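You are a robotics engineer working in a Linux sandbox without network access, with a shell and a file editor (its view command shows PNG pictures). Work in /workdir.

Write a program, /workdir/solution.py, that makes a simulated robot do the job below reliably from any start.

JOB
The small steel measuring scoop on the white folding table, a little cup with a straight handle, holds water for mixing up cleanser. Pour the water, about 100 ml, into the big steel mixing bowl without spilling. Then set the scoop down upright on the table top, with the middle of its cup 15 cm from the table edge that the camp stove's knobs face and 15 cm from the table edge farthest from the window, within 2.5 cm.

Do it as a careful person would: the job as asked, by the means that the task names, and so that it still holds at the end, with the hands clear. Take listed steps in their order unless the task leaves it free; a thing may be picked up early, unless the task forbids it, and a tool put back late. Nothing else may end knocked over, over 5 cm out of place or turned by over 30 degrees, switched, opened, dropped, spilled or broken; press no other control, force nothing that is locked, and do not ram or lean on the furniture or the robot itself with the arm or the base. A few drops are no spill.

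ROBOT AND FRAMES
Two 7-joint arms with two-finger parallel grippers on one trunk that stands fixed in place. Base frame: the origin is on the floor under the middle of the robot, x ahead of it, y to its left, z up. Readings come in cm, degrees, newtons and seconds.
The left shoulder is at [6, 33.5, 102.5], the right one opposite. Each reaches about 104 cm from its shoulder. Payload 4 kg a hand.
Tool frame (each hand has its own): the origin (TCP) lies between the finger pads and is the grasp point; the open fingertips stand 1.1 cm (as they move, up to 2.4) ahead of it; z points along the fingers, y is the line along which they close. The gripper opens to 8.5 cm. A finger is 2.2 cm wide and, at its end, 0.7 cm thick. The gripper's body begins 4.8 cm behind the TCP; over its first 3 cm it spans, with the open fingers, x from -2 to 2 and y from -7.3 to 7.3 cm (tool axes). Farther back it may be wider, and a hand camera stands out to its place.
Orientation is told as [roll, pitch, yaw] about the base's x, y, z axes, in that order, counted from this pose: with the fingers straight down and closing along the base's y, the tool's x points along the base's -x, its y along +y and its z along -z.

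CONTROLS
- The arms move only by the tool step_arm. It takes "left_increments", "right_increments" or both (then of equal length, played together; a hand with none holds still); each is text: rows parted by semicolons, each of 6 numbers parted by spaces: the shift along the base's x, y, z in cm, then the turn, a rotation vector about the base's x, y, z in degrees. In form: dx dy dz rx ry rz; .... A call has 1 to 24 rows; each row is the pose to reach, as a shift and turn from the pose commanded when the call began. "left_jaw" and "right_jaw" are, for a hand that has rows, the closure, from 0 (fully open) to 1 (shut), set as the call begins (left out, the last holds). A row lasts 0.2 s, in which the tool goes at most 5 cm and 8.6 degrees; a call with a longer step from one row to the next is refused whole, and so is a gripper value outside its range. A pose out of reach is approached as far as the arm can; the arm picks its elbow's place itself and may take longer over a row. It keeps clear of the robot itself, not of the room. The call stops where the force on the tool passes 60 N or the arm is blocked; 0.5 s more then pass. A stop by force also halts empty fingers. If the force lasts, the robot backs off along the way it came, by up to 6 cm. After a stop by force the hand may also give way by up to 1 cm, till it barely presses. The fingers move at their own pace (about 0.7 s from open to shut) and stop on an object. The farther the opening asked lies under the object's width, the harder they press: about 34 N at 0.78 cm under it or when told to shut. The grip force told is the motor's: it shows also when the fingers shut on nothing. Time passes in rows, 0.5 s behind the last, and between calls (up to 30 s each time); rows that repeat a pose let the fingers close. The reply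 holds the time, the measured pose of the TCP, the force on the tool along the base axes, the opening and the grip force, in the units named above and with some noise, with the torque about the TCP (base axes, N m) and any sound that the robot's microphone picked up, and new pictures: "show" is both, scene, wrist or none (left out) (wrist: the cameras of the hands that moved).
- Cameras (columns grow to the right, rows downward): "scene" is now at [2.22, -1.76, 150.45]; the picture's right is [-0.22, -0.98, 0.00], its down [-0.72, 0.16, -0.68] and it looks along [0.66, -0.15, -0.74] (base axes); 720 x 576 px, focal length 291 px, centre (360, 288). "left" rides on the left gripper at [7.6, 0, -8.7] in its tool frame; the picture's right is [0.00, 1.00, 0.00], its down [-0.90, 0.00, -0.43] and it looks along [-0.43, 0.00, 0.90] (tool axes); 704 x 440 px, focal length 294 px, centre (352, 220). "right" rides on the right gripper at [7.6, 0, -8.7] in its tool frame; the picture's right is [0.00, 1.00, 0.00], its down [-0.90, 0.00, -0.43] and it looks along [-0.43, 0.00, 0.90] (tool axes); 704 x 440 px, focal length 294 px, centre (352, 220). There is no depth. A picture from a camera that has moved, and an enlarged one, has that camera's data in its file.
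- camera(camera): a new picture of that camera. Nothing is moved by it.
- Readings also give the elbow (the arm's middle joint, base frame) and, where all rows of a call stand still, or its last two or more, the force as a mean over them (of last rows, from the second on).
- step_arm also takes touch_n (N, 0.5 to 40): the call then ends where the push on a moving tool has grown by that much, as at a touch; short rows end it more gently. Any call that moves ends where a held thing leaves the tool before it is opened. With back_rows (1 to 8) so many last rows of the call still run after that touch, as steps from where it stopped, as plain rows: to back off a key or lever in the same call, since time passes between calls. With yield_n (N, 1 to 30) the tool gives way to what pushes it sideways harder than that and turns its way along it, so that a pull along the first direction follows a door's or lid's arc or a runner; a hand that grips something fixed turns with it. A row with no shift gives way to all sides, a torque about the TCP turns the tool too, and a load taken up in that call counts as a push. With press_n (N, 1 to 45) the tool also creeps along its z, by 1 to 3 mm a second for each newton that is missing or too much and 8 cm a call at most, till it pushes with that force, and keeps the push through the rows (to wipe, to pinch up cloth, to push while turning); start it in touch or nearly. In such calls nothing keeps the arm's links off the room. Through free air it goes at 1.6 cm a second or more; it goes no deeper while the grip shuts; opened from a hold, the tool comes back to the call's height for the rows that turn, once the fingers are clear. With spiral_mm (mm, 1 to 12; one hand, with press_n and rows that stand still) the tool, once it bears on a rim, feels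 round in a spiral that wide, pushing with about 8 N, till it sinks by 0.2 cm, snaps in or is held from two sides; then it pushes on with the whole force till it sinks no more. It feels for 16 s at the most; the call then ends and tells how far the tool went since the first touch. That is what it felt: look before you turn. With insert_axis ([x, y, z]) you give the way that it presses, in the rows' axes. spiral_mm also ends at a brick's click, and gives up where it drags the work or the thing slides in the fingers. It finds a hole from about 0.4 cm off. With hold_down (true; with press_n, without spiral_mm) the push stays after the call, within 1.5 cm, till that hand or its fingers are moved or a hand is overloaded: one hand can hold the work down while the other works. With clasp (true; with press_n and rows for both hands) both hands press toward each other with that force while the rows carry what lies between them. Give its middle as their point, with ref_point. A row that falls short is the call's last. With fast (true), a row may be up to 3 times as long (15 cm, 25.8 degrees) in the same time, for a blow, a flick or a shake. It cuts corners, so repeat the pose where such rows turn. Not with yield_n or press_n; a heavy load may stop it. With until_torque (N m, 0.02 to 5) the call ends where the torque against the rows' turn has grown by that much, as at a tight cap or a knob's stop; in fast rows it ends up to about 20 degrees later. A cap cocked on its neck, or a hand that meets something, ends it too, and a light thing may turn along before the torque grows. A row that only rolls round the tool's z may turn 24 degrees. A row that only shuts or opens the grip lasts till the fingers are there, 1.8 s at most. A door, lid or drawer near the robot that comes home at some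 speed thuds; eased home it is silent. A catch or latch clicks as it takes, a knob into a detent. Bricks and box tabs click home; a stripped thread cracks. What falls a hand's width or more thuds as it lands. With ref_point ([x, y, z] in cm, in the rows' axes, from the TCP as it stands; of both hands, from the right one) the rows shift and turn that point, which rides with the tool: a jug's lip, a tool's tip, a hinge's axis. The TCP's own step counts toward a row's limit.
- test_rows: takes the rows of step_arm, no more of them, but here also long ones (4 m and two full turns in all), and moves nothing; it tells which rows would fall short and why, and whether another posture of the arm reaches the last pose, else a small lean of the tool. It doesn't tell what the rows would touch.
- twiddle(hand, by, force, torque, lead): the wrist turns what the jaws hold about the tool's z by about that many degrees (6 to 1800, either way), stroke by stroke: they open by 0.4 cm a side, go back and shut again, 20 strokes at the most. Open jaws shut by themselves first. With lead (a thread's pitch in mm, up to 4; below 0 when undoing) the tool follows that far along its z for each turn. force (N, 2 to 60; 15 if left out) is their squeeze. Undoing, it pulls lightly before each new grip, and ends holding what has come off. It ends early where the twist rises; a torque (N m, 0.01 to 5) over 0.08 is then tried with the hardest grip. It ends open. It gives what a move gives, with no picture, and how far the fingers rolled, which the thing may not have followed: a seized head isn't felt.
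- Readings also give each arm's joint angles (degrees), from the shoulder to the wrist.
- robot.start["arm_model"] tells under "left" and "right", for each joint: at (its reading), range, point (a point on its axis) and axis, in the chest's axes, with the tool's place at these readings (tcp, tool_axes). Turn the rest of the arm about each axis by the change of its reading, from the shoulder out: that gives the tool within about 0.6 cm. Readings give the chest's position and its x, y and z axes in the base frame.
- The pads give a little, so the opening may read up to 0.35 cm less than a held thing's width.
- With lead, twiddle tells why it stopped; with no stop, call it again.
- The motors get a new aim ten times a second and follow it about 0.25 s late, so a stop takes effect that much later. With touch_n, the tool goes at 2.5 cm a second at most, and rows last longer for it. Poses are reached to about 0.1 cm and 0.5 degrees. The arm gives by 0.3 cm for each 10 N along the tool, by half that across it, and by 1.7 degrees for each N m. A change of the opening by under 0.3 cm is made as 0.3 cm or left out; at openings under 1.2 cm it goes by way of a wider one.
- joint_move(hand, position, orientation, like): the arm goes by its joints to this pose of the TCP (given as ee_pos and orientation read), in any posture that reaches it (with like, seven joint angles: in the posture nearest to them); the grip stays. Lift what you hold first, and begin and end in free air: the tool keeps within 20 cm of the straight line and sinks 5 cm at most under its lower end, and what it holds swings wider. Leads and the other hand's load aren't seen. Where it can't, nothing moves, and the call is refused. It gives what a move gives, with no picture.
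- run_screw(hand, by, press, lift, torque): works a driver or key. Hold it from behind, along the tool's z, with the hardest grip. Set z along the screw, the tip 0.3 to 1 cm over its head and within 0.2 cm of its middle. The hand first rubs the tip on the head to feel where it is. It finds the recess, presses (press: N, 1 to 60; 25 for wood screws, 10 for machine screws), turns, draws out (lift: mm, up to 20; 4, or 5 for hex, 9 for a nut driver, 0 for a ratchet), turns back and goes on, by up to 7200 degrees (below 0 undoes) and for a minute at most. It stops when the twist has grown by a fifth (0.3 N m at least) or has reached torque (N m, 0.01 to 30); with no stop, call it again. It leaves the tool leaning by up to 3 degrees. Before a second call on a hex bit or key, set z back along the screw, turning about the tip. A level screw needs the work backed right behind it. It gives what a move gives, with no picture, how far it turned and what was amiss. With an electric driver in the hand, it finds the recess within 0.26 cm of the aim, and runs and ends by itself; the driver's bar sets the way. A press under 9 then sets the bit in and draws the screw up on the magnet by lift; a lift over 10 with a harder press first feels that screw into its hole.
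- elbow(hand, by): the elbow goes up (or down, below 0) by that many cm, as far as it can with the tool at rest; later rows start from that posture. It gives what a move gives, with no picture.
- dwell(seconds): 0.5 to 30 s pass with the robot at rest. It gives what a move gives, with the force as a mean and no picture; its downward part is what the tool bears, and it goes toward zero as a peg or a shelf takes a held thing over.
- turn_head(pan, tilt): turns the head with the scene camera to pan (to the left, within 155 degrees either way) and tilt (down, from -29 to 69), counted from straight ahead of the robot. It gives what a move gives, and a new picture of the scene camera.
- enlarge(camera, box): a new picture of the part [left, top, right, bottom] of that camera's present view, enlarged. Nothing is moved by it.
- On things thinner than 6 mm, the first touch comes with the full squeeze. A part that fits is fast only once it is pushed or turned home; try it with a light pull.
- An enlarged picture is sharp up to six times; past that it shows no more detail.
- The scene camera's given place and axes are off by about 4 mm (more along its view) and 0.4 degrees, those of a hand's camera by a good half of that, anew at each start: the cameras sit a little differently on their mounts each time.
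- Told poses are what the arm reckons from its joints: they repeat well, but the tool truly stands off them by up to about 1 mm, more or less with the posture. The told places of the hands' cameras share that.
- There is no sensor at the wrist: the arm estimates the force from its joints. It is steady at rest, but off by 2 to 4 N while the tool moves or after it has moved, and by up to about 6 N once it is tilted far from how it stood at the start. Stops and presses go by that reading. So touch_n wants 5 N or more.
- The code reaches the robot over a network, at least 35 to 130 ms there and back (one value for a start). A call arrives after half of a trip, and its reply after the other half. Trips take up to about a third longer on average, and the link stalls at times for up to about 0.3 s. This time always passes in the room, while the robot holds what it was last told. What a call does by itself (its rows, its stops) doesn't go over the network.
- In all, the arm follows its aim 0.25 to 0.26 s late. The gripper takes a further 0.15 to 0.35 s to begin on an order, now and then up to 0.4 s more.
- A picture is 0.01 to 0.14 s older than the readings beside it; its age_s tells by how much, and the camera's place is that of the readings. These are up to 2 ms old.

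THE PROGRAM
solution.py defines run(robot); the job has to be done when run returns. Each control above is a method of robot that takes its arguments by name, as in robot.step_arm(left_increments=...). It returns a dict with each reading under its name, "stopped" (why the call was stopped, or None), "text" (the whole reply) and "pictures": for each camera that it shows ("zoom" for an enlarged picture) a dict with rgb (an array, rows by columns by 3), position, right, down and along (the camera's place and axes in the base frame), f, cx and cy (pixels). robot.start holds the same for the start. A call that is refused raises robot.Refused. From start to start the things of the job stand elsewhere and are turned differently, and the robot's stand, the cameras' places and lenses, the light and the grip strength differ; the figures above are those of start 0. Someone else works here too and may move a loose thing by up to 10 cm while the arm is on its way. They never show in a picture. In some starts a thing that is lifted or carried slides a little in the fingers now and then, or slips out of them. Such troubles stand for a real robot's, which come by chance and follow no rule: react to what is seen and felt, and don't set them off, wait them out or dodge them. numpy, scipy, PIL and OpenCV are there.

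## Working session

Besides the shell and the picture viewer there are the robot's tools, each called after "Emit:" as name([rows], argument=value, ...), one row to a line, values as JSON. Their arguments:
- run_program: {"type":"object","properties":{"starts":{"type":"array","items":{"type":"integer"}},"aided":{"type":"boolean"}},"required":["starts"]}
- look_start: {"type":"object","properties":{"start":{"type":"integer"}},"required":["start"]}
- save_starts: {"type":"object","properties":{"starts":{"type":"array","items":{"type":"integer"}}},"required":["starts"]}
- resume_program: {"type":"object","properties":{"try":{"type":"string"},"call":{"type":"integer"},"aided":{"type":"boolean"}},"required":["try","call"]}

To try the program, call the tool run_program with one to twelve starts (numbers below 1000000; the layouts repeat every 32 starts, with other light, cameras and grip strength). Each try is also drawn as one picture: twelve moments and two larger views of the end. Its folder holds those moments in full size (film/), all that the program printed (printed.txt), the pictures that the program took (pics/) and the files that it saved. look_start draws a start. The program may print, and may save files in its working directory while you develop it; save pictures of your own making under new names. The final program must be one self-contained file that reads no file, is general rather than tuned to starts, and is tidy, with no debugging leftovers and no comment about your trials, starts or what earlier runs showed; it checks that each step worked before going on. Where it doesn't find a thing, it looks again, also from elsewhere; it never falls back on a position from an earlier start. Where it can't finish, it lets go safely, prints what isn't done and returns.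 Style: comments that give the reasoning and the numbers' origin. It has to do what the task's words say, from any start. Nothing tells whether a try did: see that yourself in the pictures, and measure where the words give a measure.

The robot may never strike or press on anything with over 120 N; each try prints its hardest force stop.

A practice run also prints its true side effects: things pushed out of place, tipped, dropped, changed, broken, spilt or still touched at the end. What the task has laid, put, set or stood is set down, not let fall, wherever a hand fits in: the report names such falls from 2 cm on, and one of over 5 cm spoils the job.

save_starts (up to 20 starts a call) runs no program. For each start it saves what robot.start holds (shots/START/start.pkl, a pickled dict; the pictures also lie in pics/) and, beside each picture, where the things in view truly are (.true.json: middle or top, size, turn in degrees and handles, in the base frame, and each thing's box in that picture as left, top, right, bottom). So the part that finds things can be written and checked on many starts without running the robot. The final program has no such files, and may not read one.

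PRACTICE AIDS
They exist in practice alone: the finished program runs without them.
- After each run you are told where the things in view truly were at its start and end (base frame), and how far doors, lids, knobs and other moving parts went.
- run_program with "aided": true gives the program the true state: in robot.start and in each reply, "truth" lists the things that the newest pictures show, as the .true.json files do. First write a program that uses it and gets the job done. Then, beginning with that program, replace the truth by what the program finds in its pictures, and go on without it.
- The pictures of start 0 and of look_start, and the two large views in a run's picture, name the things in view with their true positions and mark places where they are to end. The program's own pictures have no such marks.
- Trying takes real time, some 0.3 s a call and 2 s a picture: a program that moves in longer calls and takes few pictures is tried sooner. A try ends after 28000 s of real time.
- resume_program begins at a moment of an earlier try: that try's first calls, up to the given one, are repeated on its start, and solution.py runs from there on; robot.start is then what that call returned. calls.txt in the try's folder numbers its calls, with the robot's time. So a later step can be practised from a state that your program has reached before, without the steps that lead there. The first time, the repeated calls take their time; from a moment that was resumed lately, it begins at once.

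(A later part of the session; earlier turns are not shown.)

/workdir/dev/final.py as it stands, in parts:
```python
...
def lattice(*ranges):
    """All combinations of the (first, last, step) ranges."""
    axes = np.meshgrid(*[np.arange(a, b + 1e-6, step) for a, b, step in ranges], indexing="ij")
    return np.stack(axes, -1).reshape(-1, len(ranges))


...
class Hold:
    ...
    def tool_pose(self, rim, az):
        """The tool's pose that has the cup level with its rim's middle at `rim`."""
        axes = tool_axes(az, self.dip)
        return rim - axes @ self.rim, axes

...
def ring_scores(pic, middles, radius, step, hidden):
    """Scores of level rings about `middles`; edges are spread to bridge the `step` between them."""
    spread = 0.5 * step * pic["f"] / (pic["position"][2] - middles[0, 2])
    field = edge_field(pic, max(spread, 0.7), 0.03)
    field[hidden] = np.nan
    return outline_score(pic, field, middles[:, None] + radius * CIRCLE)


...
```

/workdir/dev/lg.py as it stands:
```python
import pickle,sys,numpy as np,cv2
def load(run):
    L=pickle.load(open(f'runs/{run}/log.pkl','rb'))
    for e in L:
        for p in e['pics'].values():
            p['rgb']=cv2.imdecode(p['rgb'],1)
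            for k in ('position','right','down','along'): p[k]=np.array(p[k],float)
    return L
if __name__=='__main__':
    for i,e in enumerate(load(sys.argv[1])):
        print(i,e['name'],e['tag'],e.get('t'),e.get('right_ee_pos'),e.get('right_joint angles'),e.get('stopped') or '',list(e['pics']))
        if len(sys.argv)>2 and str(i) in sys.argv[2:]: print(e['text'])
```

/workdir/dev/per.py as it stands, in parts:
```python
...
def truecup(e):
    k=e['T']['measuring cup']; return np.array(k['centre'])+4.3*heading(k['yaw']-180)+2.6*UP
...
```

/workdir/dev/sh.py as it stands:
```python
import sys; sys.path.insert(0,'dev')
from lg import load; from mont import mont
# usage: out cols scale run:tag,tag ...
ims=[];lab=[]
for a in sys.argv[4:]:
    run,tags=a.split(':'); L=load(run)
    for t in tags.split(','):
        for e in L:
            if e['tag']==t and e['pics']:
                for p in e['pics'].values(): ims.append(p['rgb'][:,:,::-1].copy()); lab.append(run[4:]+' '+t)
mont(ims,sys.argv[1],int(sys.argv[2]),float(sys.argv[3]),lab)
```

```bash
cd /workdir && python3 dev/an.py 009_start4 v; cat runs/009_start4/calls.txt | head -5
```

```text
0 start  0.0 [ 41.8 -19.1 108.1] w 8.53 ([47.7, 4.8, 76.6], 0, 74.0) None 
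1 step_a park_left_arm 4.3 [ 41.8 -19.1 108.1] w 8.53 ([47.7, 4.8, 76.6], 0, 74.0) None 
2 turn_h find_table 5.4 [ 41.8 -19.1 108.1] w 8.53 ([47.7, 4.8, 76.6], 0, 74.0) None 
3 joint_ find_table/go_overlook 11.9 [ 50.1 -14.1 110.9] w 8.53 ([47.7, 4.8, 76.6], 0, 74.0) None 
4 camera find_table 11.9 [ 50.1 -14.1 110.9] w 8.53 ([47.7, 4.8, 76.6], 0, 74.0) None 
5 joint_ survey/go_overlook 13.0 [ 52.2 -13.4 110.9] w 8.53 ([47.7, 4.8, 76.6], 0, 74.0) None 
6 camera survey 13.0 [ 52.2 -13.4 110.9] w 8.53 ([47.7, 4.8, 76.6], 0, 74.0) None 
7 enlarg survey 13.0 [ 52.2 -13.4 110.9] w 8.53 ([47.7, 4.8, 76.6], 0, 74.0) None 
8 test_r pick_up/slide_in 13.0 [ 52.2 -13.4 110.9] w 8.53 ([47.7, 4.8, 76.6], 0, 74.0) None 
9 step_a pick_up/slide_in 16.9 [49.8 -4.  90. ] w 8.53 ([47.7, 4.8, 76.6], 0, 74.0) None 
10 camera pick_up/slide_in 16.9 [49.8 -4.  90. ] w 8.53 ([47.7, 4.8, 76.6], 0, 74.0) None 
11 step_a pick_up/slide_in 19.7 [50.  -1.7 81.3] w 8.53 ([47.7, 4.8, 76.6], 0, 74.0) None 
12 camera pick_up/slide_in 19.7 [50.  -1.7 81.3] w 8.53 ([47.7, 4.8, 76.6], 0, 74.0) None 
13 step_a pick_up/slide_in 21.1 [50.  -1.7 81.3] w 8.53 ([47.7, 4.8, 76.6], 0, 74.0) None 
14 step_a pick_up/slide_in 24.5 [50.4  1.4 76.6] w 8.53 ([47.7, 4.8, 76.6], 0, 74.0) None 
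15 camera pick_up/slide_in 24.5 [50.4  1.4 76.6] w 8.53 ([47.7, 4.8, 76.6], 0, 74.0) None 
16 step_a pick_up 26.3 [50.5  1.4 76.7] w 7.68 ([47.6, 4.8, 76.6], 0, 74.0) ([1.7, 0.2, -1.9], 55) 
17 camera pick_up/check_hold 26.3 [50.5  1.4 76.7] w 7.68 ([47.6, 4.8, 76.6], 0, 74.0) ([1.7, 0.2, -1.9], 55) 
18 step_a pick_up/carry 28.3 [50.4  1.4 78.1] w 7.68 ([47.6, 4.8, 78.1], 0, 75.4) ([1.5, 0.2, -1.7], 55) 
19 camera pick_up/check_hold 28.3 [50.4  1.4 78.1] w 7.68 ([47.6, 4.8, 78.1], 0, 75.4) ([1.5, 0.2, -1.7], 55) 
20 step_a pick_up/carry 31.0 [50.5  1.4 86.3] w 0.0 ([48.6, 2.0, 77.3], 6, 73.9) ([1.6, 0.2, -1.7], 55) stopped in row 9 (right hand):
21 step_a let_go 33.2 [50.5  1.4 92.3] w 0.0 ([49.8, 2.8, 76.6], 0, 74.0) None 
22 step_a let_go 35.2 [50.5  1.4 92.3] w 8.53 ([49.8, 2.8, 76.6], 0, 74.0) None 
23 step_a survey/go_overlook 36.6 [50.5  1.4 99. ] w 8.53 ([49.8, 2.8, 76.6], 0, 74.0) None 
24 joint_ survey/go_overlook 39.6 [ 47.9  -9.2 110.9] w 8.53 ([49.8, 2.8, 76.6], 0, 74.0) None 
25 camera survey 39.6 [ 47.9  -9.2 110.9] w 8.53 ([49.8, 2.8, 76.6], 0, 74.0) None 
26 enlarg survey 39.6 [ 47.9  -9.2 110.9] w 8.53 ([49.8, 2.8, 76.6], 0, 74.0) None 
27 enlarg survey 39.6 [ 47.9  -9.2 110.9] w 8.53 ([49.8, 2.8, 76.6], 0, 74.0) None 
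28 test_r pick_up/slide_in 39.6 [ 47.9  -9.2 110.9] w 8.53 ([49.8, 2.8, 76.6], 0, 74.0) None 
29 step_a pick_up/slide_in 43.6 [46.8 -5.6 90. ] w 8.53 ([49.8, 2.8, 76.6], 0, 74.0) None 
30 camera pick_up/slide_in 43.6 [46.8 -5.6 90. ] w 8.53 ([49.8, 2.8, 76.6], 0, 74.0) None 
31 step_a pick_up/slide_in 46.4 [48.  -3.9 81.2] w 8.53 ([49.8, 2.8, 76.6], 0, 74.0) None 
32 camera pick_up/slide_in 46.4 [48.  -3.9 81.2] w 8.53 ([49.8, 2.8, 76.6], 0, 74.0) None 
33 step_a pick_up/slide_in 47.8 [48.  -3.9 81.2] w 8.53 ([49.8, 2.8, 76.6], 0, 74.0) None 
34 step_a pick_up/slide_in 51.1 [50.3 -1.7 76.7] w 8.53 ([49.8, 2.8, 76.6], 0, 74.0) None 
35 camera pick_up/slide_in 51.1 [50.3 -1.7 76.7] w 8.53 ([49.8, 2.8, 76.6], 0, 74.0) None 
36 step_a pick_up 52.9 [50.2 -1.7 76.7] w 7.72 ([49.8, 2.8, 76.6], 0, 74.0) ([1.7, 0.2, -1.9], 55) 
37 camera pick_up/check_hold 52.9 [50.2 -1.7 76.7] w 7.72 ([49.8, 2.8, 76.6], 0, 74.0) ([1.7, 0.2, -1.9], 55) 
38 step_a pick_up/carry 54.9 [50.3 -1.6 78.1] w 7.72 ([49.7, 2.9, 78.0], 1, 75.4) ([1.5, 0.2, -1.6], 54) 
39 camera pick_up/check_hold 54.9 [50.3 -1.6 78.1] w 7.72 ([49.7, 2.9, 78.0], 1, 75.4) ([1.5, 0.2, -1.6], 54) 
40 step_a pick_up/carry 58.5 [50.3 -1.7 88.7] w 7.75 ([49.6, 2.2, 86.2], 22, 80.5) ([1.6, 0.2, -1.6], 55) 
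41 step_a pour/go_over_bowl/carry 62.3 [ 61.8 -21.2  88.7] w 7.75 ([63.7, -17.5, 86.3], 20, 80.9) ([1.6, 0.2, -1.6], 55) 
42 camera pour/go_over_bowl/check_hold 62.3 [ 61.8 -21.2  88.7] w 7.75 ([63.7, -17.5, 86.3], 20, 80.9) ([1.6, 0.2, -1.6], 55) 
43 test_r pour/plan_pour 62.3 [ 61.8 -21.2  88.7] w 7.75 ([63.6, -17.5, 86.3], 20, 80.9) ([1.3, 0.2, 0.0], 34) 
44 step_a pour 65.6 [ 65.1 -17.8  87.8] w 7.75 ([67.7, -13.9, 86.5], 3, 83.4) ([1.3, 0.2, 0.0], 34) 
45 step_a pour 71.0 [ 66.8 -16.6  89.7] w 7.75 ([70.4, -13.5, 88.8], 43, 83.7) ([1.3, 0.2, 0.0], 34) 
46 step_a pour 76.4 [ 68.7 -18.3  88.6] w 7.75 ([73.1, -16.4, 88.4], 79, 83.1) ([1.3, 0.2, 0.0], 34) 
47 step_a pour 80.6 [ 68.8 -20.3  88.7] w 7.75 ([73.6, -19.8, 89.2], 106, 83.6) ([1.3, 0.2, 0.0], 34) 
48 dwell pour 82.6 [ 68.7 -20.3  88.8] w 7.75 ([73.6, -19.8, 89.3], 106, 83.7) ([1.3, 0.2, 0.0], 34) 
49 camera pour/check_hold 82.6 [ 68.7 -20.3  88.8] w 7.75 ([73.6, -19.8, 89.3], 106, 83.7) ([1.3, 0.2, 0.0], 34) 
50 step_a pour 84.1 [ 68.7 -20.4  88.8] w 7.75 ([73.6, -19.9, 89.2], 106, 83.7) ([1.0, 0.2, 0.3], 34) 
51 step_a pour 89.6 [ 66.5 -16.6  89.7] w 7.68 ([70.4, -13.5, 89.1], 39, 83.9) ([1.0, 0.2, 0.3], 34) 
52 step_a pour 92.2 [ 65.2 -17.9  87.8] w 7.65 ([67.9, -13.9, 87.3], 1, 84.5) ([1.0, 0.2, 0.3], 34) 
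53 step_a pour 94.2 [ 61.7 -21.2  88.6] w 7.65 ([64.0, -17.3, 86.8], 22, 81.3) ([1.0, 0.2, 0.3], 34) 
54 camera pour/check_hold 94.2 [ 61.7 -21.2  88.6] w 7.65 ([64.0, -17.3, 86.8], 22, 81.3) ([1.0, 0.2, 0.3], 34) 
55 step_a set_down/carry 98.5 [45.2  9.5 89.2] w 4.67 ([45.1, 12.1, 76.5], 11, 72.4) ([2.0, 0.2, -0.2], 34) stopped in row 17 (right hand)
56 step_a let_go/lower_and_release 103.9 [45.2  9.4 85.7] w 0.0 ([44.5, 10.9, 76.6], 0, 74.0) ([2.0, 0.2, -0.2], 34) 
57 step_a let_go/lower_and_release 108.4 [45.3  9.6 81. ] w 0.0 ([44.3, 10.7, 76.6], 0, 74.0) ([2.0, 0.2, -0.2], 34) stopped in row 19 (right hand)
58 step_a let_go/lower_and_release 110.4 [45.2  9.5 80.8] w 0.0 ([44.2, 10.6, 76.6], 0, 74.0) ([2.0, 0.2, -0.2], 34) stopped in row 7 (right hand):
59 step_a let_go/lower_and_release 112.4 [45.3  9.5 80.7] w 0.0 ([44.2, 10.5, 76.6], 0, 74.0) ([2.0, 0.2, -0.2], 34) stopped in row 7 (right hand):
60 step_a let_go/lower_and_release 114.6 [45.1  9.4 80.8] w 8.53 ([42.3, 10.7, 76.6], 0, 74.0) ([2.0, 0.2, -0.2], 34) 
61 step_a let_go/lower_and_release/back_out 117.3 [40.2  4.  85.8] w 8.53 ([42.3, 10.7, 76.6], 0, 74.0) None 
62 step_a survey/go_overlook 119.3 [40.2  3.9 99. ] w 8.53 ([42.3, 10.7, 76.6], 0, 74.0) None 
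63 joint_ survey/go_overlook 124.3 [ 47.9  -9.2 110.9] w 8.53 ([42.3, 10.7, 76.6], 0, 74.0) None 
64 camera survey 124.3 [ 47.9  -9.2 110.9] w 8.53 ([42.3, 10.7, 76.6], 0, 74.0) None 
65 enlarg survey 124.3 [ 47.9  -9.2 110.9] w 8.53 ([42.3, 10.7, 76.6], 0, 74.0) None 
66 test_r pick_up/slide_in 124.3 [ 47.9  -9.2 110.9] w 8.53 ([42.3, 10.7, 76.6], 0, 74.0) None 
67 step_a pick_up/slide_in 128.1 [40.1  2.2 90.1] w 8.53 ([42.3, 10.7, 76.6], 0, 74.0) None 
68 camera pick_up/slide_in 128.1 [40.1  2.2 90.1] w 8.53 ([42.3, 10.7, 76.6], 0, 74.0) None 
69 step_a pick_up/slide_in 130.9 [41.2  3.9 81.2] w 8.53 ([42.3, 10.7, 76.6], 0, 74.0) None 
70 camera pick_up/slide_in 130.9 [41.2  3.9 81.2] w 8.53 ([42.3, 10.7, 76.6], 0, 74.0) None 
71 step_a pick_up/slide_in 132.2 [41.2  3.9 81.3] w 8.53 ([42.3, 10.7, 76.6], 0, 74.0) None 
72 step_a pick_up/slide_in 135.6 [43.2  6.4 76.7] w 8.53 ([42.3, 10.7, 76.6], 0, 74.0) None 
73 camera pick_up/slide_in 135.6 [43.2  6.4 76.7] w 8.53 ([42.3, 10.7, 76.6], 0, 74.0) None 
74 step_a pick_up 137.8 [43.2  6.4 76.7] w 7.72 ([42.3, 10.8, 76.6], 0, 74.0) ([1.7, 0.2, -1.9], 55) 
75 camera pick_up/check_hold 137.8 [43.2  6.4 76.7] w 7.72 ([42.3, 10.8, 76.6], 0, 74.0) ([1.7, 0.2, -1.9], 55) 
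76 step_a pick_up/carry 139.8 [43.2  6.3 78.2] w 7.72 ([42.3, 10.7, 78.1], 0, 75.5) ([1.5, 0.2, -1.6], 55) 
77 camera pick_up/check_hold 139.8 [43.2  6.3 78.2] w 7.72 ([42.3, 10.8, 78.1], 0, 75.5) ([1.5, 0.2, -1.6], 55) 
78 step_a pick_up/carry 143.4 [43.3  6.4 88.7] w 7.8 ([43.0, 11.1, 85.8], 0, 83.2) ([1.5, 0.2, -1.6], 55) 
79 step_a set_down/carry 144.9 [45.5 10.  88.8] w 6.8 ([54.9, 15.4, 76.7], 82, 70.4) ([1.5, 0.2, -1.6], 55) stopped in row 3 (right hand):
80 step_a let_go/lower_and_release 150.3 [45.5 10.  85.2] w 0.0 ([55.2, 15.4, 76.7], 85, 70.6) ([1.5, 0.2, -1.6], 55) 
81 step_a let_go/lower_and_release 155.7 [45.5 10.  78.6] w 0.0 ([55.2, 15.4, 76.7], 85, 70.6) ([1.5, 0.2, -1.6], 55) 
82 step_a let_go/lower_and_release 159.8 [45.5 10.  76.5] w 0.0 ([55.2, 15.4, 76.7], 85, 70.6) ([1.5, 0.2, -1.6], 55) stopped in row 18 (right hand)
83 step_a let_go/lower_and_release 162.1 [45.4 10.  76.5] w 8.53 ([55.2, 15.4, 76.7], 85, 70.6) ([1.5, 0.2, -1.6], 55) 
84 step_a let_go/lower_and_release/back_out 164.8 [42.   6.2 83.8] w 8.53 ([55.2, 15.4, 76.7], 85, 70.6) None 
85 step_a survey/go_overlook 166.8 [42.   6.2 99.1] w 8.53 ([55.2, 15.4, 76.7], 85, 70.6) None 
86 joint_ survey/go_overlook 169.6 [ 47.9  -9.2 110.9] w 8.53 ([55.2, 15.4, 76.7], 85, 70.6) None 
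87 camera survey 169.6 [ 47.9  -9.2 110.9] w 8.53 ([55.2, 15.4, 76.7], 85, 70.6) None 
88 enlarg survey 169.6 [ 47.9  -9.2 110.9] w 8.53 ([55.2, 15.4, 76.7], 85, 70.6) None 
89 enlarg survey 169.6 [ 47.9  -9.2 110.9] w 8.53 ([55.2, 15.4, 76.7], 85, 70.6) None 
90 enlarg survey 169.6 [ 47.9  -9.2 110.9] w 8.53 ([55.2, 15.4, 76.7], 85, 70.6) None 
91 joint_ survey/go_overlook 172.6 [ 39.4  -0.7 110.9] w 8.53 ([55.2, 15.4, 76.7], 85, 70.6) None 
92 camera survey 172.6 [ 39.4  -0.7 110.9] w 8.53 ([55.2, 15.4, 76.7], 85, 70.6) None 
93 enlarg survey 172.6 [ 39.4  -0.7 110.9] w 8.53 ([55.2, 15.4, 76.7], 85, 70.6) None 
94 enlarg survey 172.6 [ 39.4  -0.7 110.9] w 8.53 ([55.2, 15.4, 76.7], 85, 70.6) None 
95 enlarg survey 172.6 [ 39.4  -0.7 110.9] w 8.53 ([55.2, 15.4, 76.7], 85, 70.6) None 
96 joint_ survey/go_overlook 176.4 [ 58.5 -19.8 111. ] w 8.53 ([55.2, 15.4, 76.7], 85, 70.6) None 
97 camera survey 176.4 [ 58.5 -19.8 111. ] w 8.53 ([55.2, 15.4, 76.7], 85, 70.6) None 
98 enlarg survey 176.4 [ 58.5 -19.8 111. ] w 8.53 ([55.2, 15.4, 76.7], 85, 70.6) None 
99 enlarg survey 176.4 [ 58.5 -19.8 111. ] w 8.53 ([55.2, 15.4, 76.7], 85, 70.6) None 
100 enlarg survey 176.4 [ 58.5 -19.8 111. ] w 8.53 ([55.2, 15.4, 76.7], 85, 70.6) None 
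101 joint_ give_up/go_overlook 179.5 [ 47.9  -9.2 110.9] w 8.53 ([55.2, 15.4, 76.7], 85, 70.6) None 
009_start4 t 179.5 goal err 8.5 tilt 85 slide (2.9, 0) grip (55, 55) | Stopped: no upright scoop was found The water is in the bowl. Not done: the scoop was not seen standing on its spot. 
     20 pick_up/carry STOP stopped in row 9 (right hand): the held thing left the tool; the commanded pose is now the
     20 pick_up/carry t31.0 cup moved [47.6, 4.8, 78.1] 135.0 -> [48.6, 2.0, 77.3] 115.0 tcp [51.  1. 86.]
     21 let_go t33.2 cup moved [48.6, 2.0, 77.3] 115.0 -> [49.8, 2.8, 76.6] 101.0 tcp [50.  1. 92.]
     55 set_down/carry STOP stopped in row 17 (right hand): the held thing left the tool; the commanded pose is now th
     55 set_down/carry t98.5 cup moved [64.0, -17.3, 86.8] 66.0 -> [45.1, 12.1, 76.5] 85.0 tcp [45.  9. 89.]
     56 let_go/lower_and_release t103.9 cup moved [45.1, 12.1, 76.5] 85.0 -> [44.5, 10.9, 76.6] 85.0 tcp [45.  9. 86.]
     60 let_go/lower_and_release t114.6 cup moved [44.2, 10.5, 76.6] 85.0 -> [42.3, 10.7, 76.6] 107.0 tcp [45.  9. 81.]
     79 set_down/carry STOP stopped in row 3 (right hand): the held thing left the tool; the commanded pose is now the
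     79 set_down/carry t144.9 cup moved [43.0, 11.1, 85.8] 101.0 -> [54.9, 15.4, 76.7] 79.0 tcp [45. 10. 89.]
1 4.3 s step_arm
2 5.4 s turn_head
3 11.9 s joint_move
4 12.0 s camera
5 13.0 s joint_move
```

```bash
cd /workdir && python3 - <<'E'
import sys; sys.path.insert(0,'dev')
from lg import load
L=load('009_start4')
for i in (19,20,21,40,55,78,79):
    e=L[i]; print(i,e['T']['measuring cup']); print('   ',e['text'][:900].replace('\n',' | '))
print(L[54]['T']['steel mixing bowl'])
E
ls runs/009_start4 runs/009_start4/film; python3 dev/sh.py dev/m1.png 3 0.75 009_start13:pick_up/slide_in 2>&1 | tail -1; cat dev/mont.py dev/per.py
```

```text
19 {'name': 'measuring cup', 'centre': [47.6, 4.8, 78.1], 'size': [16.5, 7.8, 5.2], 'yaw': 135.0, 'tilt': 0, 'foot_top_z': [75.4, 80.7], 'handles': [[44.1, 8.3, 80.5]]}
    taken
20 {'name': 'measuring cup', 'centre': [48.6, 2.0, 77.3], 'size': [16.5, 7.8, 5.2], 'yaw': 115.0, 'tilt': 6, 'foot_top_z': [73.9, 80.7], 'handles': [[46.6, 6.1, 80.2]]}
    t: 31.0 | left_ee_pos: [29.99, 48.0, 118.0] | left_orientation: [-0.1, 0.1, 0.1] | left_force: [-0.3, -0.6, 1.2] | left_wrist_torque: [-0.09, -0.02, 0.02] | left_gripper_width: 8.53 | left_grasp_force: 0.0 | left_joint angles: [-99.5, 31.7, -116.5, 84.1, 29.6, 108.8, 169.4] | left_elbow: [0.98, 54.11, 138.61] | right_ee_pos: [50.52, 1.39, 86.33] | right_orientation: [0.2, 35.0, -99.8] | right_force: [-0.2, -0.2, -0.7] | right_wrist_torque: [0.19, -0.05, -0.09] | right_gripper_width: 0.0 | right_grasp_force: 2.2 | right_joint angles: [-1.1, 42.6, -35.7, 103.8, -16.5, 20.0, 72.1] | right_elbow: [34.2, -34.22, 133.71] | right joints allow a turn about the tool's z of: [290.0, -180.0] | chest position: [0.0, -0.01, 102.48] | chest axes: [[1.0, 0.0, 0.0], [0.0, 1.0, 0.0], [0.0, 0.0, 1.0]]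 | head pan, tilt: [0.1, 51.9] | stopped in row 9 (right hand): the held thing left the tool; the commanded pose is now the measured one
21 {'name': 'measuring cup', 'centre': [49.8, 2.8, 76.6], 'size': [16.5, 7.8, 5.2], 'yaw': 101.0, 'tilt': 0, 'foot_top_z': [74.0, 79.2], 'handles': [[48.9, 7.6, 79.0]]}
    t: 33.2 | left_ee_pos: [29.98, 48.0, 118.0] | left_orientation: [-0.1, 0.1, 0.1] | left_force: [-0.3, -0.7, 1.4] | left_wrist_torque: [-0.05, -0.03, 0.0] | left_gripper_width: 8.53 | left_grasp_force: 0.1 | left_joint angles: [-99.5, 31.7, -116.5, 84.1, 29.6, 108.8, 169.4] | left_elbow: [0.98, 54.11, 138.61] | right_ee_pos: [50.5, 1.38, 92.33] | right_orientation: [0.2, 35.0, -99.8] | right_force: [-0.5, -0.3, 0.2] | right_wrist_torque: [0.23, -0.02, -0.13] | right_gripper_width: 0.0 | right_grasp_force: 27.9 | right_joint angles: [-1.4, 35.8, -35.8, 100.7, -16.8, 28.7, 68.5] | right_elbow: [30.3, -34.31, 136.79] | right joints allow a turn about the tool's z of: [280.0, -180.0] | chest position: [0.0, -0.01, 102.48] | chest axes: [[1.0, 0.0, 0.0], [0.0, 1.0, 0.0], [0.0, 0.0, 1.0]] | head pan, tilt: [0.1, 51.9]
40 {'name': 'measuring cup', 'centre': [49.6, 2.2, 86.2], 'size': [16.5, 7.8, 5.2], 'yaw': 102.0, 'tilt': 22, 'foot_top_z': [80.5, 91.9], 'handles': [[49.1, 7.5, 87.1]]}
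    t: 58.5 | left_ee_pos: [29.99, 48.01, 118.0] | left_orientation: [-0.1, 0.1, 0.1] | left_force: [-0.4, 0.0, 1.3] | left_wrist_torque: [0.0, 0.12, 0.01] | left_gripper_width: 8.53 | left_grasp_force: 0.0 | left_joint angles: [-99.5, 31.7, -116.6, 84.1, 29.6, 108.8, 169.3] | left_elbow: [0.98, 54.11, 138.61] | right_ee_pos: [50.27, -1.69, 88.74] | right_orientation: [0.0, 35.3, -135.0] | right_force: [-0.6, -0.3, -2.2] | right_wrist_torque: [0.32, -0.19, -0.03] | right_gripper_width: 7.75 | right_grasp_force: 35.1 | right_joint angles: [17.1, 28.4, -17.8, 118.4, -5.2, -0.1, 19.8] | right_elbow: [25.11, -27.7, 139.6] | right joints allow a turn about the tool's z of: [360.0, -330.0] | chest position: [0.0, -0.01, 102.48] | chest axes: [[1.0, 0.0, 0.0], [0.0, 1.0, 0.0], [0.0, 0.0, 1.0]] | head pan, tilt: [0.1, 51.9]
55 {'name': 'measuring cup', 'centre': [45.1, 12.1, 76.5], 'size': [16.5, 7.8, 5.2], 'yaw': 85.0, 'tilt': 11, 'foot_top_z': [72.4, 80.6], 'handles': [[45.6, 17.4, 78.0]]}
    t: 98.5 | left_ee_pos: [29.98, 48.0, 118.0] | left_orientation: [-0.1, 0.1, 0.1] | left_force: [-1.1, 0.1, 0.0] | left_wrist_torque: [0.1, -0.05, -0.04] | left_gripper_width: 8.53 | left_grasp_force: 0.0 | left_joint angles: [-99.4, 31.8, -116.6, 84.1, 29.7, 108.9, 169.2] | left_elbow: [0.99, 54.11, 138.49] | right_ee_pos: [45.18, 9.46, 89.16] | right_orientation: [-0.3, 56.1, -132.7] | right_force: [0.1, 0.0, -0.6] | right_wrist_torque: [0.34, -0.1, -0.19] | right_gripper_width: 4.67 | right_grasp_force: 2.9 | right_joint angles: [31.4, 37.5, -20.9, 129.8, -10.9, -42.8, 18.0] | right_elbow: [28.0, -20.2, 136.01] | right joints allow a turn about the tool's z of: [320.0, -310.0] | chest position: [0.0, -0.01, 102.48] | chest axes: [[1.0, 0.0, 0.0], [0.0, 1.0, 0.0], [0.0, 0.0, 1.0]] | head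 pan, tilt: [0.1, 51.9] | stopped in row 17 (right hand): the held thing left the tool; the commanded pose is now the measured one
78 {'name': 'measuring cup', 'centre': [43.0, 11.1, 85.8], 'size': [16.5, 7.8, 5.2], 'yaw': 101.0, 'tilt': 0, 'foot_top_z': [83.2, 88.4], 'handles': [[42.0, 15.9, 88.2]]}
    t: 143.4 | left_ee_pos: [29.99, 48.01, 118.0] | left_orientation: [-0.1, 0.1, 0.1] | left_force: [-1.2, -0.1, 1.1] | left_wrist_torque: [0.03, -0.05, -0.15] | left_gripper_width: 8.53 | left_grasp_force: 0.0 | left_joint angles: [-99.4, 31.8, -116.7, 84.1, 29.7, 108.9, 169.1] | left_elbow: [1.0, 54.19, 138.51] | right_ee_pos: [43.26, 6.38, 88.74] | right_orientation: [0.1, 35.0, -130.3] | right_force: [-0.4, -0.8, -1.3] | right_wrist_torque: [0.36, 0.04, 0.0] | right_gripper_width: 7.8 | right_grasp_force: 32.4 | right_joint angles: [40.6, 26.9, -5.7, 119.0, 9.3, -0.7, -4.6] | right_elbow: [20.7, -21.1, 139.98] | right joints allow a turn about the tool's z of: [270.0, -260.0] | chest position: [0.0, -0.01, 102.48] | chest axes: [[1.0, 0.0, 0.0], [0.0, 1.0, 0.0], [0.0, 0.0, 1.0]] | head pan, tilt: [0.1, 51.9]
79 {'name': 'measuring cup', 'centre': [54.9, 15.4, 76.7], 'size': [16.5, 7.8, 5.2], 'yaw': 79.0, 'tilt': 82, 'foot_top_z': [70.4, 83.1], 'handles': [[58.1, 19.6, 75.7]]}
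    t: 144.9 | left_ee_pos: [29.98, 48.01, 118.0] | left_orientation: [-0.1, 0.1, 0.1] | left_force: [-1.4, 0.1, 1.1] | left_wrist_torque: [-0.07, -0.12, -0.2] | left_gripper_width: 8.53 | left_grasp_force: 0.1 | left_joint angles: [-99.4, 31.8, -116.7, 84.1, 29.7, 108.9, 169.1] | left_elbow: [1.0, 54.19, 138.51] | right_ee_pos: [45.49, 10.02, 88.77] | right_orientation: [-0.1, 35.0, -132.6] | right_force: [-0.4, 0.0, -0.3] | right_wrist_torque: [0.19, 0.03, -0.07] | right_gripper_width: 6.8 | right_grasp_force: 0.1 | right_joint angles: [46.4, 30.3, -1.2, 111.5, 7.2, 3.3, -6.8] | right_elbow: [21.0, -17.99, 138.81] | right joints allow a turn about the tool's z of: [250.0, -250.0] | chest position: [0.0, -0.01, 102.48] | chest axes: [[1.0, 0.0, 0.0], [0.0, 1.0, 0.0], [0.0, 0.0, 1.0]] | head pan, tilt: [0.1, 51.9] | heard: thud | stopped in row 3 (right hand): the held thing left the tool; the commanded pose is now the measured one
{'name': 'steel mixing bowl', 'centre': [70.4, -19.7, 77.9], 'size': [28.6, 28.6, 7.6], 'yaw': -141.0, 'tilt': 0, 'foot_top_z': [74.0, 81.7]}
runs/009_start4:
calls.txt
film
film.png
log.pkl
pics
printed.txt
solution.py

runs/009_start4/film:
00_0s.png
01_12s.png
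02_31s.png
03_44s.png
04_59s.png
05_76s.png
06_90s.png
07_110s.png
08_124s.png
09_138s.png
10_170s.png
11_180s.png
import sys, cv2, numpy as np
def mont(files,out,cols=3,scale=1.0,labels=None):
    ims=[cv2.imread(f) if isinstance(f,str) else f for f in files]
    ims=[cv2.resize(i,None,fx=scale,fy=scale,interpolation=cv2.INTER_AREA if scale<1 else cv2.INTER_CUBIC) for i in ims]
    h=max(i.shape[0] for i in ims); w=max(i.shape[1] for i in ims)
    rows=(len(ims)+cols-1)//cols
    M=np.zeros((rows*h,cols*w,3),np.uint8)
    for n,i in enumerate(ims):
        r,c=divmod(n,cols); M[r*h:r*h+i.shape[0],c*w:c*w+i.shape[1]]=i
        if labels: cv2.putText(M,str(labels[n]),(c*w+5,r*h+22),0,0.7,(0,255,255),2)
    cv2.imwrite(out,M)
if __name__=='__main__':
    mont(sys.argv[4:],sys.argv[1],int(sys.argv[2]),float(sys.argv[3]),[f[-28:] for f in sys.argv[4:]])
import itertools, numpy as np, cv2
from scipy.spatial.transform import Rotation
UP=np.array([0,0,1.]); TABLE_Z=74.; CUP_R=3.93; CUP_H=5.2; RIM_Z=79.2; BOWL_R=14.3; BOWL_Z=81.7; HANDLE_END=12.4
def turn(axis,deg): return Rotation.from_rotvec(np.asarray(axis)/np.linalg.norm(axis)*np.radians(deg)).as_matrix()
def heading(az):
    a=np.radians(az); return np.stack([np.cos(a),np.sin(a),0*a],-1)
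def azimuth(v): return np.degrees(np.arctan2(v[1],v[0]))
def wrap(a): return (a+180)%360-180
def project(pic,pts):
    d=np.asarray(pts,float)-pic['position']; depth=np.maximum(d@pic['along'],1e-3)
    return np.stack([pic['cx']+pic['f']*(d@pic['right'])/depth,pic['cy']+pic['f']*(d@pic['down'])/depth],-1)-0.5
def lookup(image,uv):
    flat=np.clip(uv,-10,3000).astype(np.float32).reshape(-1,uv.shape[-2],2)
    out=cv2.remap(image,flat[...,0],flat[...,1],cv2.INTER_LINEAR,borderMode=cv2.BORDER_CONSTANT,borderValue=[np.nan]*3)
    return out.reshape(uv.shape[:-1]+image.shape[2:])
def sample(pic,image,pts): return lookup(image,project(pic,pts))
def blur(a,s): return cv2.GaussianBlur(a,(0,0),s)
def edge_field(pic,spread,floor=0.03):
    img=np.log(blur(pic['rgb'].astype(np.float32),0.8)+25)
    gy,gx=np.gradient(img,axis=(0,1))
    c,s,e=(blur(a.mean(2),spread) for a in (gx*gx-gy*gy,2*gx*gy,gx*gx+gy*gy))
    return np.dstack([c,s])/(e+floor**2)[...,None]
def outline_score(pic,field,loops,least=0.35):
    """loops (N,K,3)"""
    out=[]
    for part in np.array_split(loops,len(loops)//4000+1):
        uv=project(pic,part); t=np.roll(uv,1,1)-np.roll(uv,-1,1)
        way=(t[...,0]+1j*t[...,1])**2; way/=abs(way)+1e-9
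        f=lookup(field,uv); fit=-(f[...,0]*way.real+f[...,1]*way.imag)
        out.append(np.nansum(fit,1)/np.maximum(np.isfinite(fit).sum(1),least*fit.shape[1]))
    return np.concatenate(out)
def grid(centre,a,b,ra,rb,step):
    A,B=np.meshgrid(np.arange(ra[0],ra[1]+1e-6,step),np.arange(rb[0],rb[1]+1e-6,step))
    return centre+A.reshape(-1,1)*a+B.reshape(-1,1)*b
def best_ring(pic,centres,radius,step,hide=None):
    scale=pic['f']/(pic['position'][2]-centres[0,2])
    field=edge_field(pic,max(0.7,0.5*step*scale))
    if hide is not None: field[hide]=np.nan
    ring=radius*heading(np.arange(0,360,6.))
    s=np.concatenate([outline_score(pic,field,c[:,None]+ring) for c in np.array_split(centres,len(centres)//4000+1)])
    return centres[s.argmax()],s.max(),s
def fit_rim(pic,c,radius,reach):
    img=blur(pic['rgb'].astype(np.float32).mean(2),0.7)
    d=heading(np.arange(0,360,3.))
    for reach in (reach,reach/2):
        off=np.linspace(-reach,reach,41)
        P=sample(pic,img,c+(radius+off)[None,:,None]*d[:,None])
        D=np.nan_to_num(abs(P[:,4:]-P[:,:-4])); b=off[D.argmax(1)+2]
        A=np.column_stack([d[:,:2],np.ones(len(d))]); w0=np.minimum(D.max(1)/np.median(D.max(1)+1e-6),1); w=w0
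        for it in range(10):
            x=np.linalg.lstsq(A*w[:,None],b*w,rcond=None)[0]; res=A@x-b; w=w0/np.sqrt(1+(res/max(0.05,reach*0.6**it))**4)
        c=c+[x[0],x[1],0]
    return c,radius+x[2],(abs(res)<0.06).mean()
def find_handle(pic,cup):
    img=np.log(blur(pic['rgb'].astype(np.float32),1.0)+25)
    az=np.arange(0,360,1.); r=np.arange(4.8,11.3,0.25); half=np.interp(r,[4.8,11.3],[0.8,1.0])
    sides=[]
    for side in (1,-1):
        off=side*half[:,None]+np.arange(-0.25,0.26,0.05)
        P=sample(pic,img,cup-0.2*UP+r[None,:,None,None]*heading(az)[:,None,None]+off[None,...,None]*heading(az+90)[:,None,None])
        step=np.nan_to_num(abs(P[:,:,2:]-P[:,:,:-2]).mean(-1).max(-1))
        sides.append((step/(step+0.08)).mean(1))
    s=np.minimum(*sides); i=np.convolve(np.r_[s[-2:],s,s[:2]],np.ones(5),'valid').argmax()
    return az[i],s[i],s[abs(wrap(az-az[i]))>15].max()
from a1 import HAND
def tool_pose(e):
    return np.array(e['right_ee_pos']),Rotation.from_euler('xyz',e['right_orientation'],degrees=True).as_matrix()@np.diag([-1.,1,-1])
def hand_mask(pic,p,R,cup=None):
    m=np.zeros(pic['rgb'].shape[:2],np.uint8)
    F=HAND[:378]; 
    parts=[p+F[F[:,1]*s>0]@R.T for s in (1,-1)]
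    if cup is not None: parts=[np.vstack(parts+[cup+(CUP_R+.3)*heading(np.arange(0,360,15.))])]
    for P in parts:
        P=P[(P-pic['position'])@pic['along']>1]
        cv2.fillConvexPoly(m,cv2.convexHull(project(pic,P).astype(np.int32)),1)
    return m>0
def find_handle(pic,cup):
    field=edge_field(pic,0.12*pic['f']/np.linalg.norm(cup-pic['position']),0.012)
    az=np.arange(0,360,1.); r=np.linspace(4.8,11.3,30); half=np.interp(r,[4.8,11.3],[0.8,1.0])
    s=np.min([outline_score(pic,field,cup-0.2*UP+r[:,None]*heading(az)[:,None]+side*half[:,None]*heading(az+90)[:,None],0.7) for side in (1,-1)],0)
    i=np.convolve(np.r_[s[-2:],s,s[:2]],np.ones(5),'valid').argmax()
    return az[i],s[i],s[abs(wrap(az-az[i]))>15].max()
def frames(run):
    from lg import load
    P={}; last=None
    for e in load(run):
        if e.get('right_ee_pos'): last=e
        for p in e['pics'].values():
            e['pose']=tool_pose(last); P.setdefault(e['tag'],(p,e))
    return P
def truecup(e):
    k=e['T']['measuring cup']; return np.array(k['centre'])+4.3*heading(k['yaw']-180)+2.6*UP
def finger_offset(pics):
    pic=pics[-1]
    field=np.mean([edge_field(p,0.7,0.04) for p in pics],0)
    k=pic['f']/294
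    rows=pic['cy']+np.arange(35,150,1.)*k; out=np.arange(98,190,1.)*k
    shifts=np.arange(-20,20,0.25)
    def side(c,s): return lookup(field,np.stack(np.meshgrid(c+s*out,rows),-1))
    match=[(side(pic['cx']-.5+d,1)*side(pic['cx']-.5+d,-1)*[1,-1]).sum(-1).mean() for d in shifts]
    i=np.argmax(match); m=np.array(match)
    return shifts[i]/pic['f']*10.5,m[i],m[abs(shifts-shifts[i])>4].max()
def finger_offset(pics,p,R):
    pic=pics[-1]
    field=np.mean([edge_field(q,0.7,0.04) for q in pics],0)
    middle=p+R@[0,0,0.3]
    u0,v0=project(pic,middle); scale=pic['f']/((middle-pic['position'])@pic['along'])
    rows=v0+np.arange(-2,1.5,0.04)*scale; out=np.arange(3.8,6.2,0.04)*scale
    shifts=np.arange(-0.8,0.8,0.01)
    def side(d,s): return lookup(field,np.stack(np.meshgrid(u0+d*scale+s*out,rows),-1))
    m=np.array([(side(d,1)*side(d,-1)*[1,-1]).sum(-1).mean() for d in shifts])
    i=m.argmax()
    return shifts[i],m[i],m[abs(shifts-shifts[i])>.15].max()
def cup_in_hand(pic,p,R,dip,side=0,rb=3.62):
    """returns rim centre (tool), dip at which the cup is level, scores"""
    ring=heading(np.arange(0,360,6.))
    def score(field,x,z,dips):
        a=np.radians(dips)
        up=np.stack([np.cos(a),0*a,-np.sin(a)],-1); fwd=np.stack([np.sin(a),0*a,np.cos(a)],-1)
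        loop=ring[None,:,:1]*fwd[:,None]+ring[None,:,1:2]*[0,1,0]
        c=np.stack([x,side+0*x,z],-1)[:,None]
        return outline_score(pic,field,p+(c+(CUP_R-.04)*loop)@R.T),outline_score(pic,field,p+(c-5.05*up[:,None]+rb*loop)@R.T)
    best=np.array([0.5,-0.5,dip])
    for spread,spans,steps in ((2.5,(3,2.6,30),(.15,.2,5)),(1.2,(.3,.4,6),(.05,.1,1))):
        field=edge_field(pic,spread,0.02)
        G=best+np.array(list(itertools.product(*[np.arange(-s,s+1e-6,d) for s,d in zip(spans,steps)])))
        a,b=score(field,*G.T); i=(a+b).argmax(); best=G[i]
    return best,a[i],b[i]
def true_in_hand(e,e0,dip):
    out=[]
    for q in (e0,e):
        p,R=q['pose']; k=q['T']['measuring cup']; out.append((R.T@(np.array(k['centre'])-p),R.T@(np.array(k['handles'][0])-p)))
    (c0,h0),(c1,h1)=out; p,R=e0['pose']; r0=R.T@(truecup(e0)-p)
    ang=wrap(np.degrees(np.arctan2(*(h1-c1)[[0,2]])-np.arctan2(*(h0-c0)[[0,2]])))
    r=c1+turn([0,1,0],ang)@(r0-c0)
    return np.array([r[0],r[2],dip+ang])
```

View /workdir/dev/m1.png

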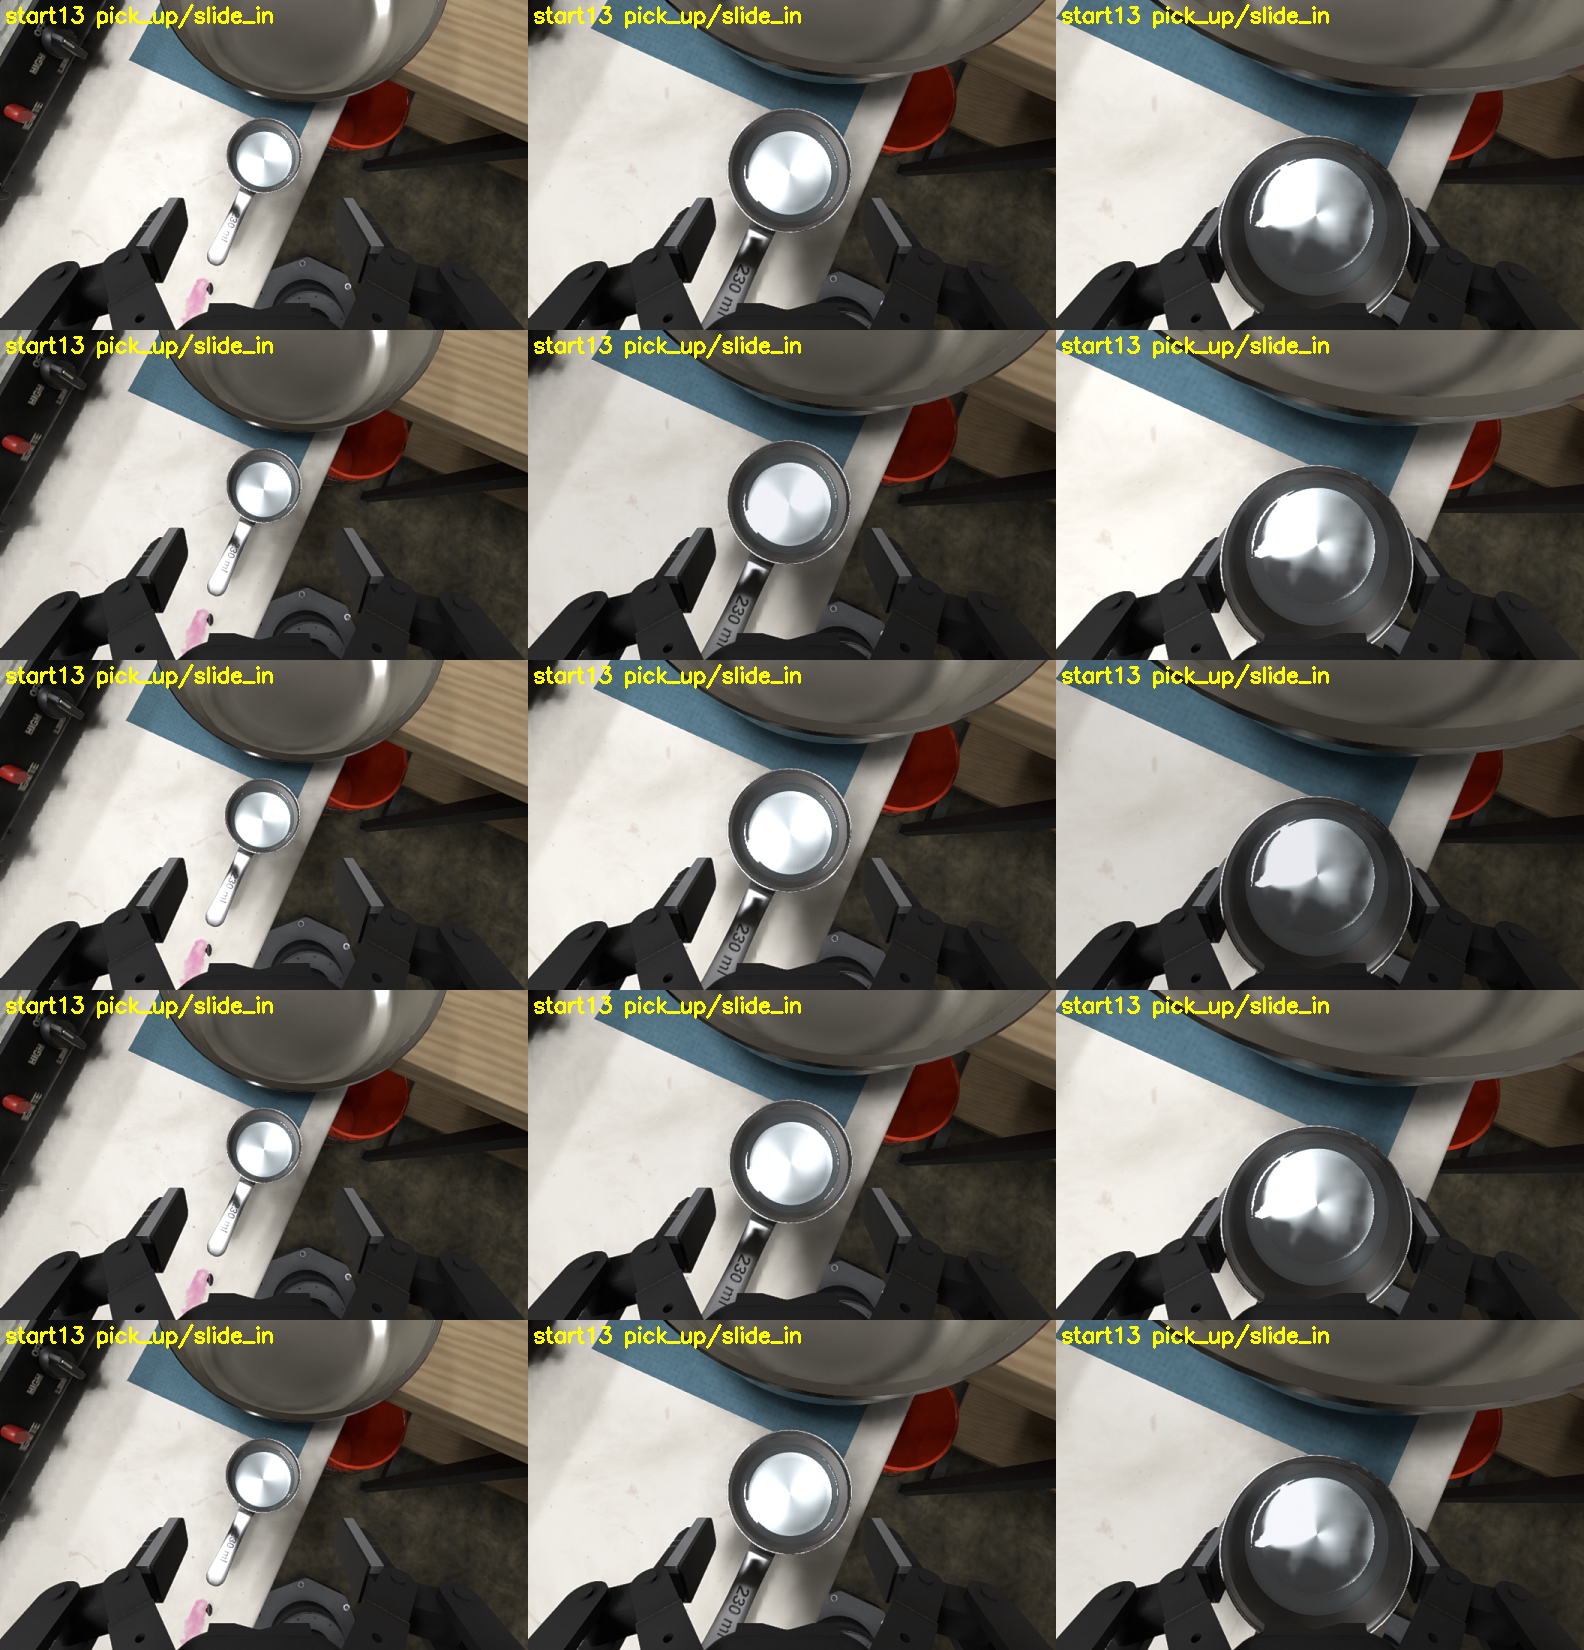

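```bash
cd /workdir && cat > dev/t1.py <<'E'
import sys,glob; sys.path.insert(0,'dev')
from lg import load
import final as F, numpy as np
from per import tool_pose,truecup
for r in sorted(glob.glob('runs/00[89]*')):
    L=load(r[5:]); last=None; out=[]
    for i,e in enumerate(L):
        if e.get('right_ee_pos'): last=e
        if e['tag']=='pick_up/slide_in' and e['pics']:
            pic=e['pics']['right']; p,R=tool_pose(last); c=truecup(e)
            mids=c+F.lattice((-1,1,.1),(-1,1,.1),(0,0,1))
            s=F.ring_scores(pic,mids,F.CUP_R,0.1,np.zeros(pic['rgb'].shape[:2],bool))
            txt='%.2f'%s.max()
            if p[2]<78:
                m=mids[s.argmax()]; txt+=' d %s'%np.round((m-c)[:2],1)
                best=max((F.ring_scores(pic,mids,rr,0.1,np.zeros(pic['rgb'].shape[:2],bool)).max(),rr) for rr in np.arange(3.7,4.2,.04)); txt+=' best %.2f r %.2f'%best
                out.append(txt); break
            out.append(txt)
    print(r[5:],out)
E
python3 dev/t1.py
```

```text
008_start10 ['0.86', '0.92', '0.86 d [-0.1 -0.1] best 0.87 r 3.98']
008_start3 ['0.90', '0.92', '0.73 d [0.2 0. ] best 0.93 r 4.10']
008_start8 ['0.82', '0.74', '0.68 d [-0.1  0.1] best 0.93 r 4.14']
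009_start11 ['0.90', '0.95', '0.83 d [0.  0.1] best 0.86 r 3.98']
009_start12 ['0.93', '0.89', '0.82 d [-0.3  0.2] best 0.93 r 4.10']
009_start13 ['0.85', '0.76', '0.53 d [0.  0.1] best 0.78 r 3.78']
009_start15 ['0.92', '0.93', '0.74 d [ 0.  -0.1] best 0.85 r 4.06']
009_start16 ['0.93', '0.95', '0.73 d [0.1 0.3] best 0.91 r 4.06']
009_start17 ['0.93', '0.92', '0.73 d [-0.2 -0.1] best 0.92 r 4.10']
009_start18 ['0.89', '0.91', '0.83 d [0.2 0.3] best 0.85 r 3.86']
009_start19 ['0.94', '0.95', '0.82 d [0.  0.3] best 0.89 r 4.02']
009_start4 ['0.84', '0.76', '0.64 d [ 0.1 -0.1] best 0.82 r 3.78']
009_start5 ['0.93', '0.95', '0.84 d [ 0.  -0.1] best 0.87 r 4.02']
009_start6 ['0.86', '0.89', '0.71 d [0.1 0.2] best 0.70 r 3.94']
009_start9 ['0.93', '0.95', '0.82 d [ 0.  -0.1] best 0.87 r 4.02']
```

```bash
cd /workdir && cp solution.py dev/solution_009.py && cat > solution.py <<'E'
import numpy as np
def run(robot):
    def show(r):
        t=r.get('truth') or []
        if isinstance(t,dict): t=t.get('things',t)
        c=[x for x in t if x['name']=='measuring cup']
        c=c[0] if c else None
        print(r['t'],r['right_ee_pos'][2],r['right_gripper_width'],r['right_grasp_force'],r['right_force'][2],c and (c['centre'],c['tilt'],c['yaw']),(r.get('stopped') or '')[:40])
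    show(robot.camera(camera='right') | {k:robot.start.get(k) for k in ('t','right_ee_pos','right_gripper_width','right_grasp_force','right_force')})
    for i in range(12):
        r=robot.step_arm(right_increments='0 0 0.5 0 0 0; 0 0 1 0 0 0'); show(r)
        if r['right_gripper_width']<6: break
    for i in range(4): show(robot.dwell(seconds=1))
E
```

```text
(no output)
```

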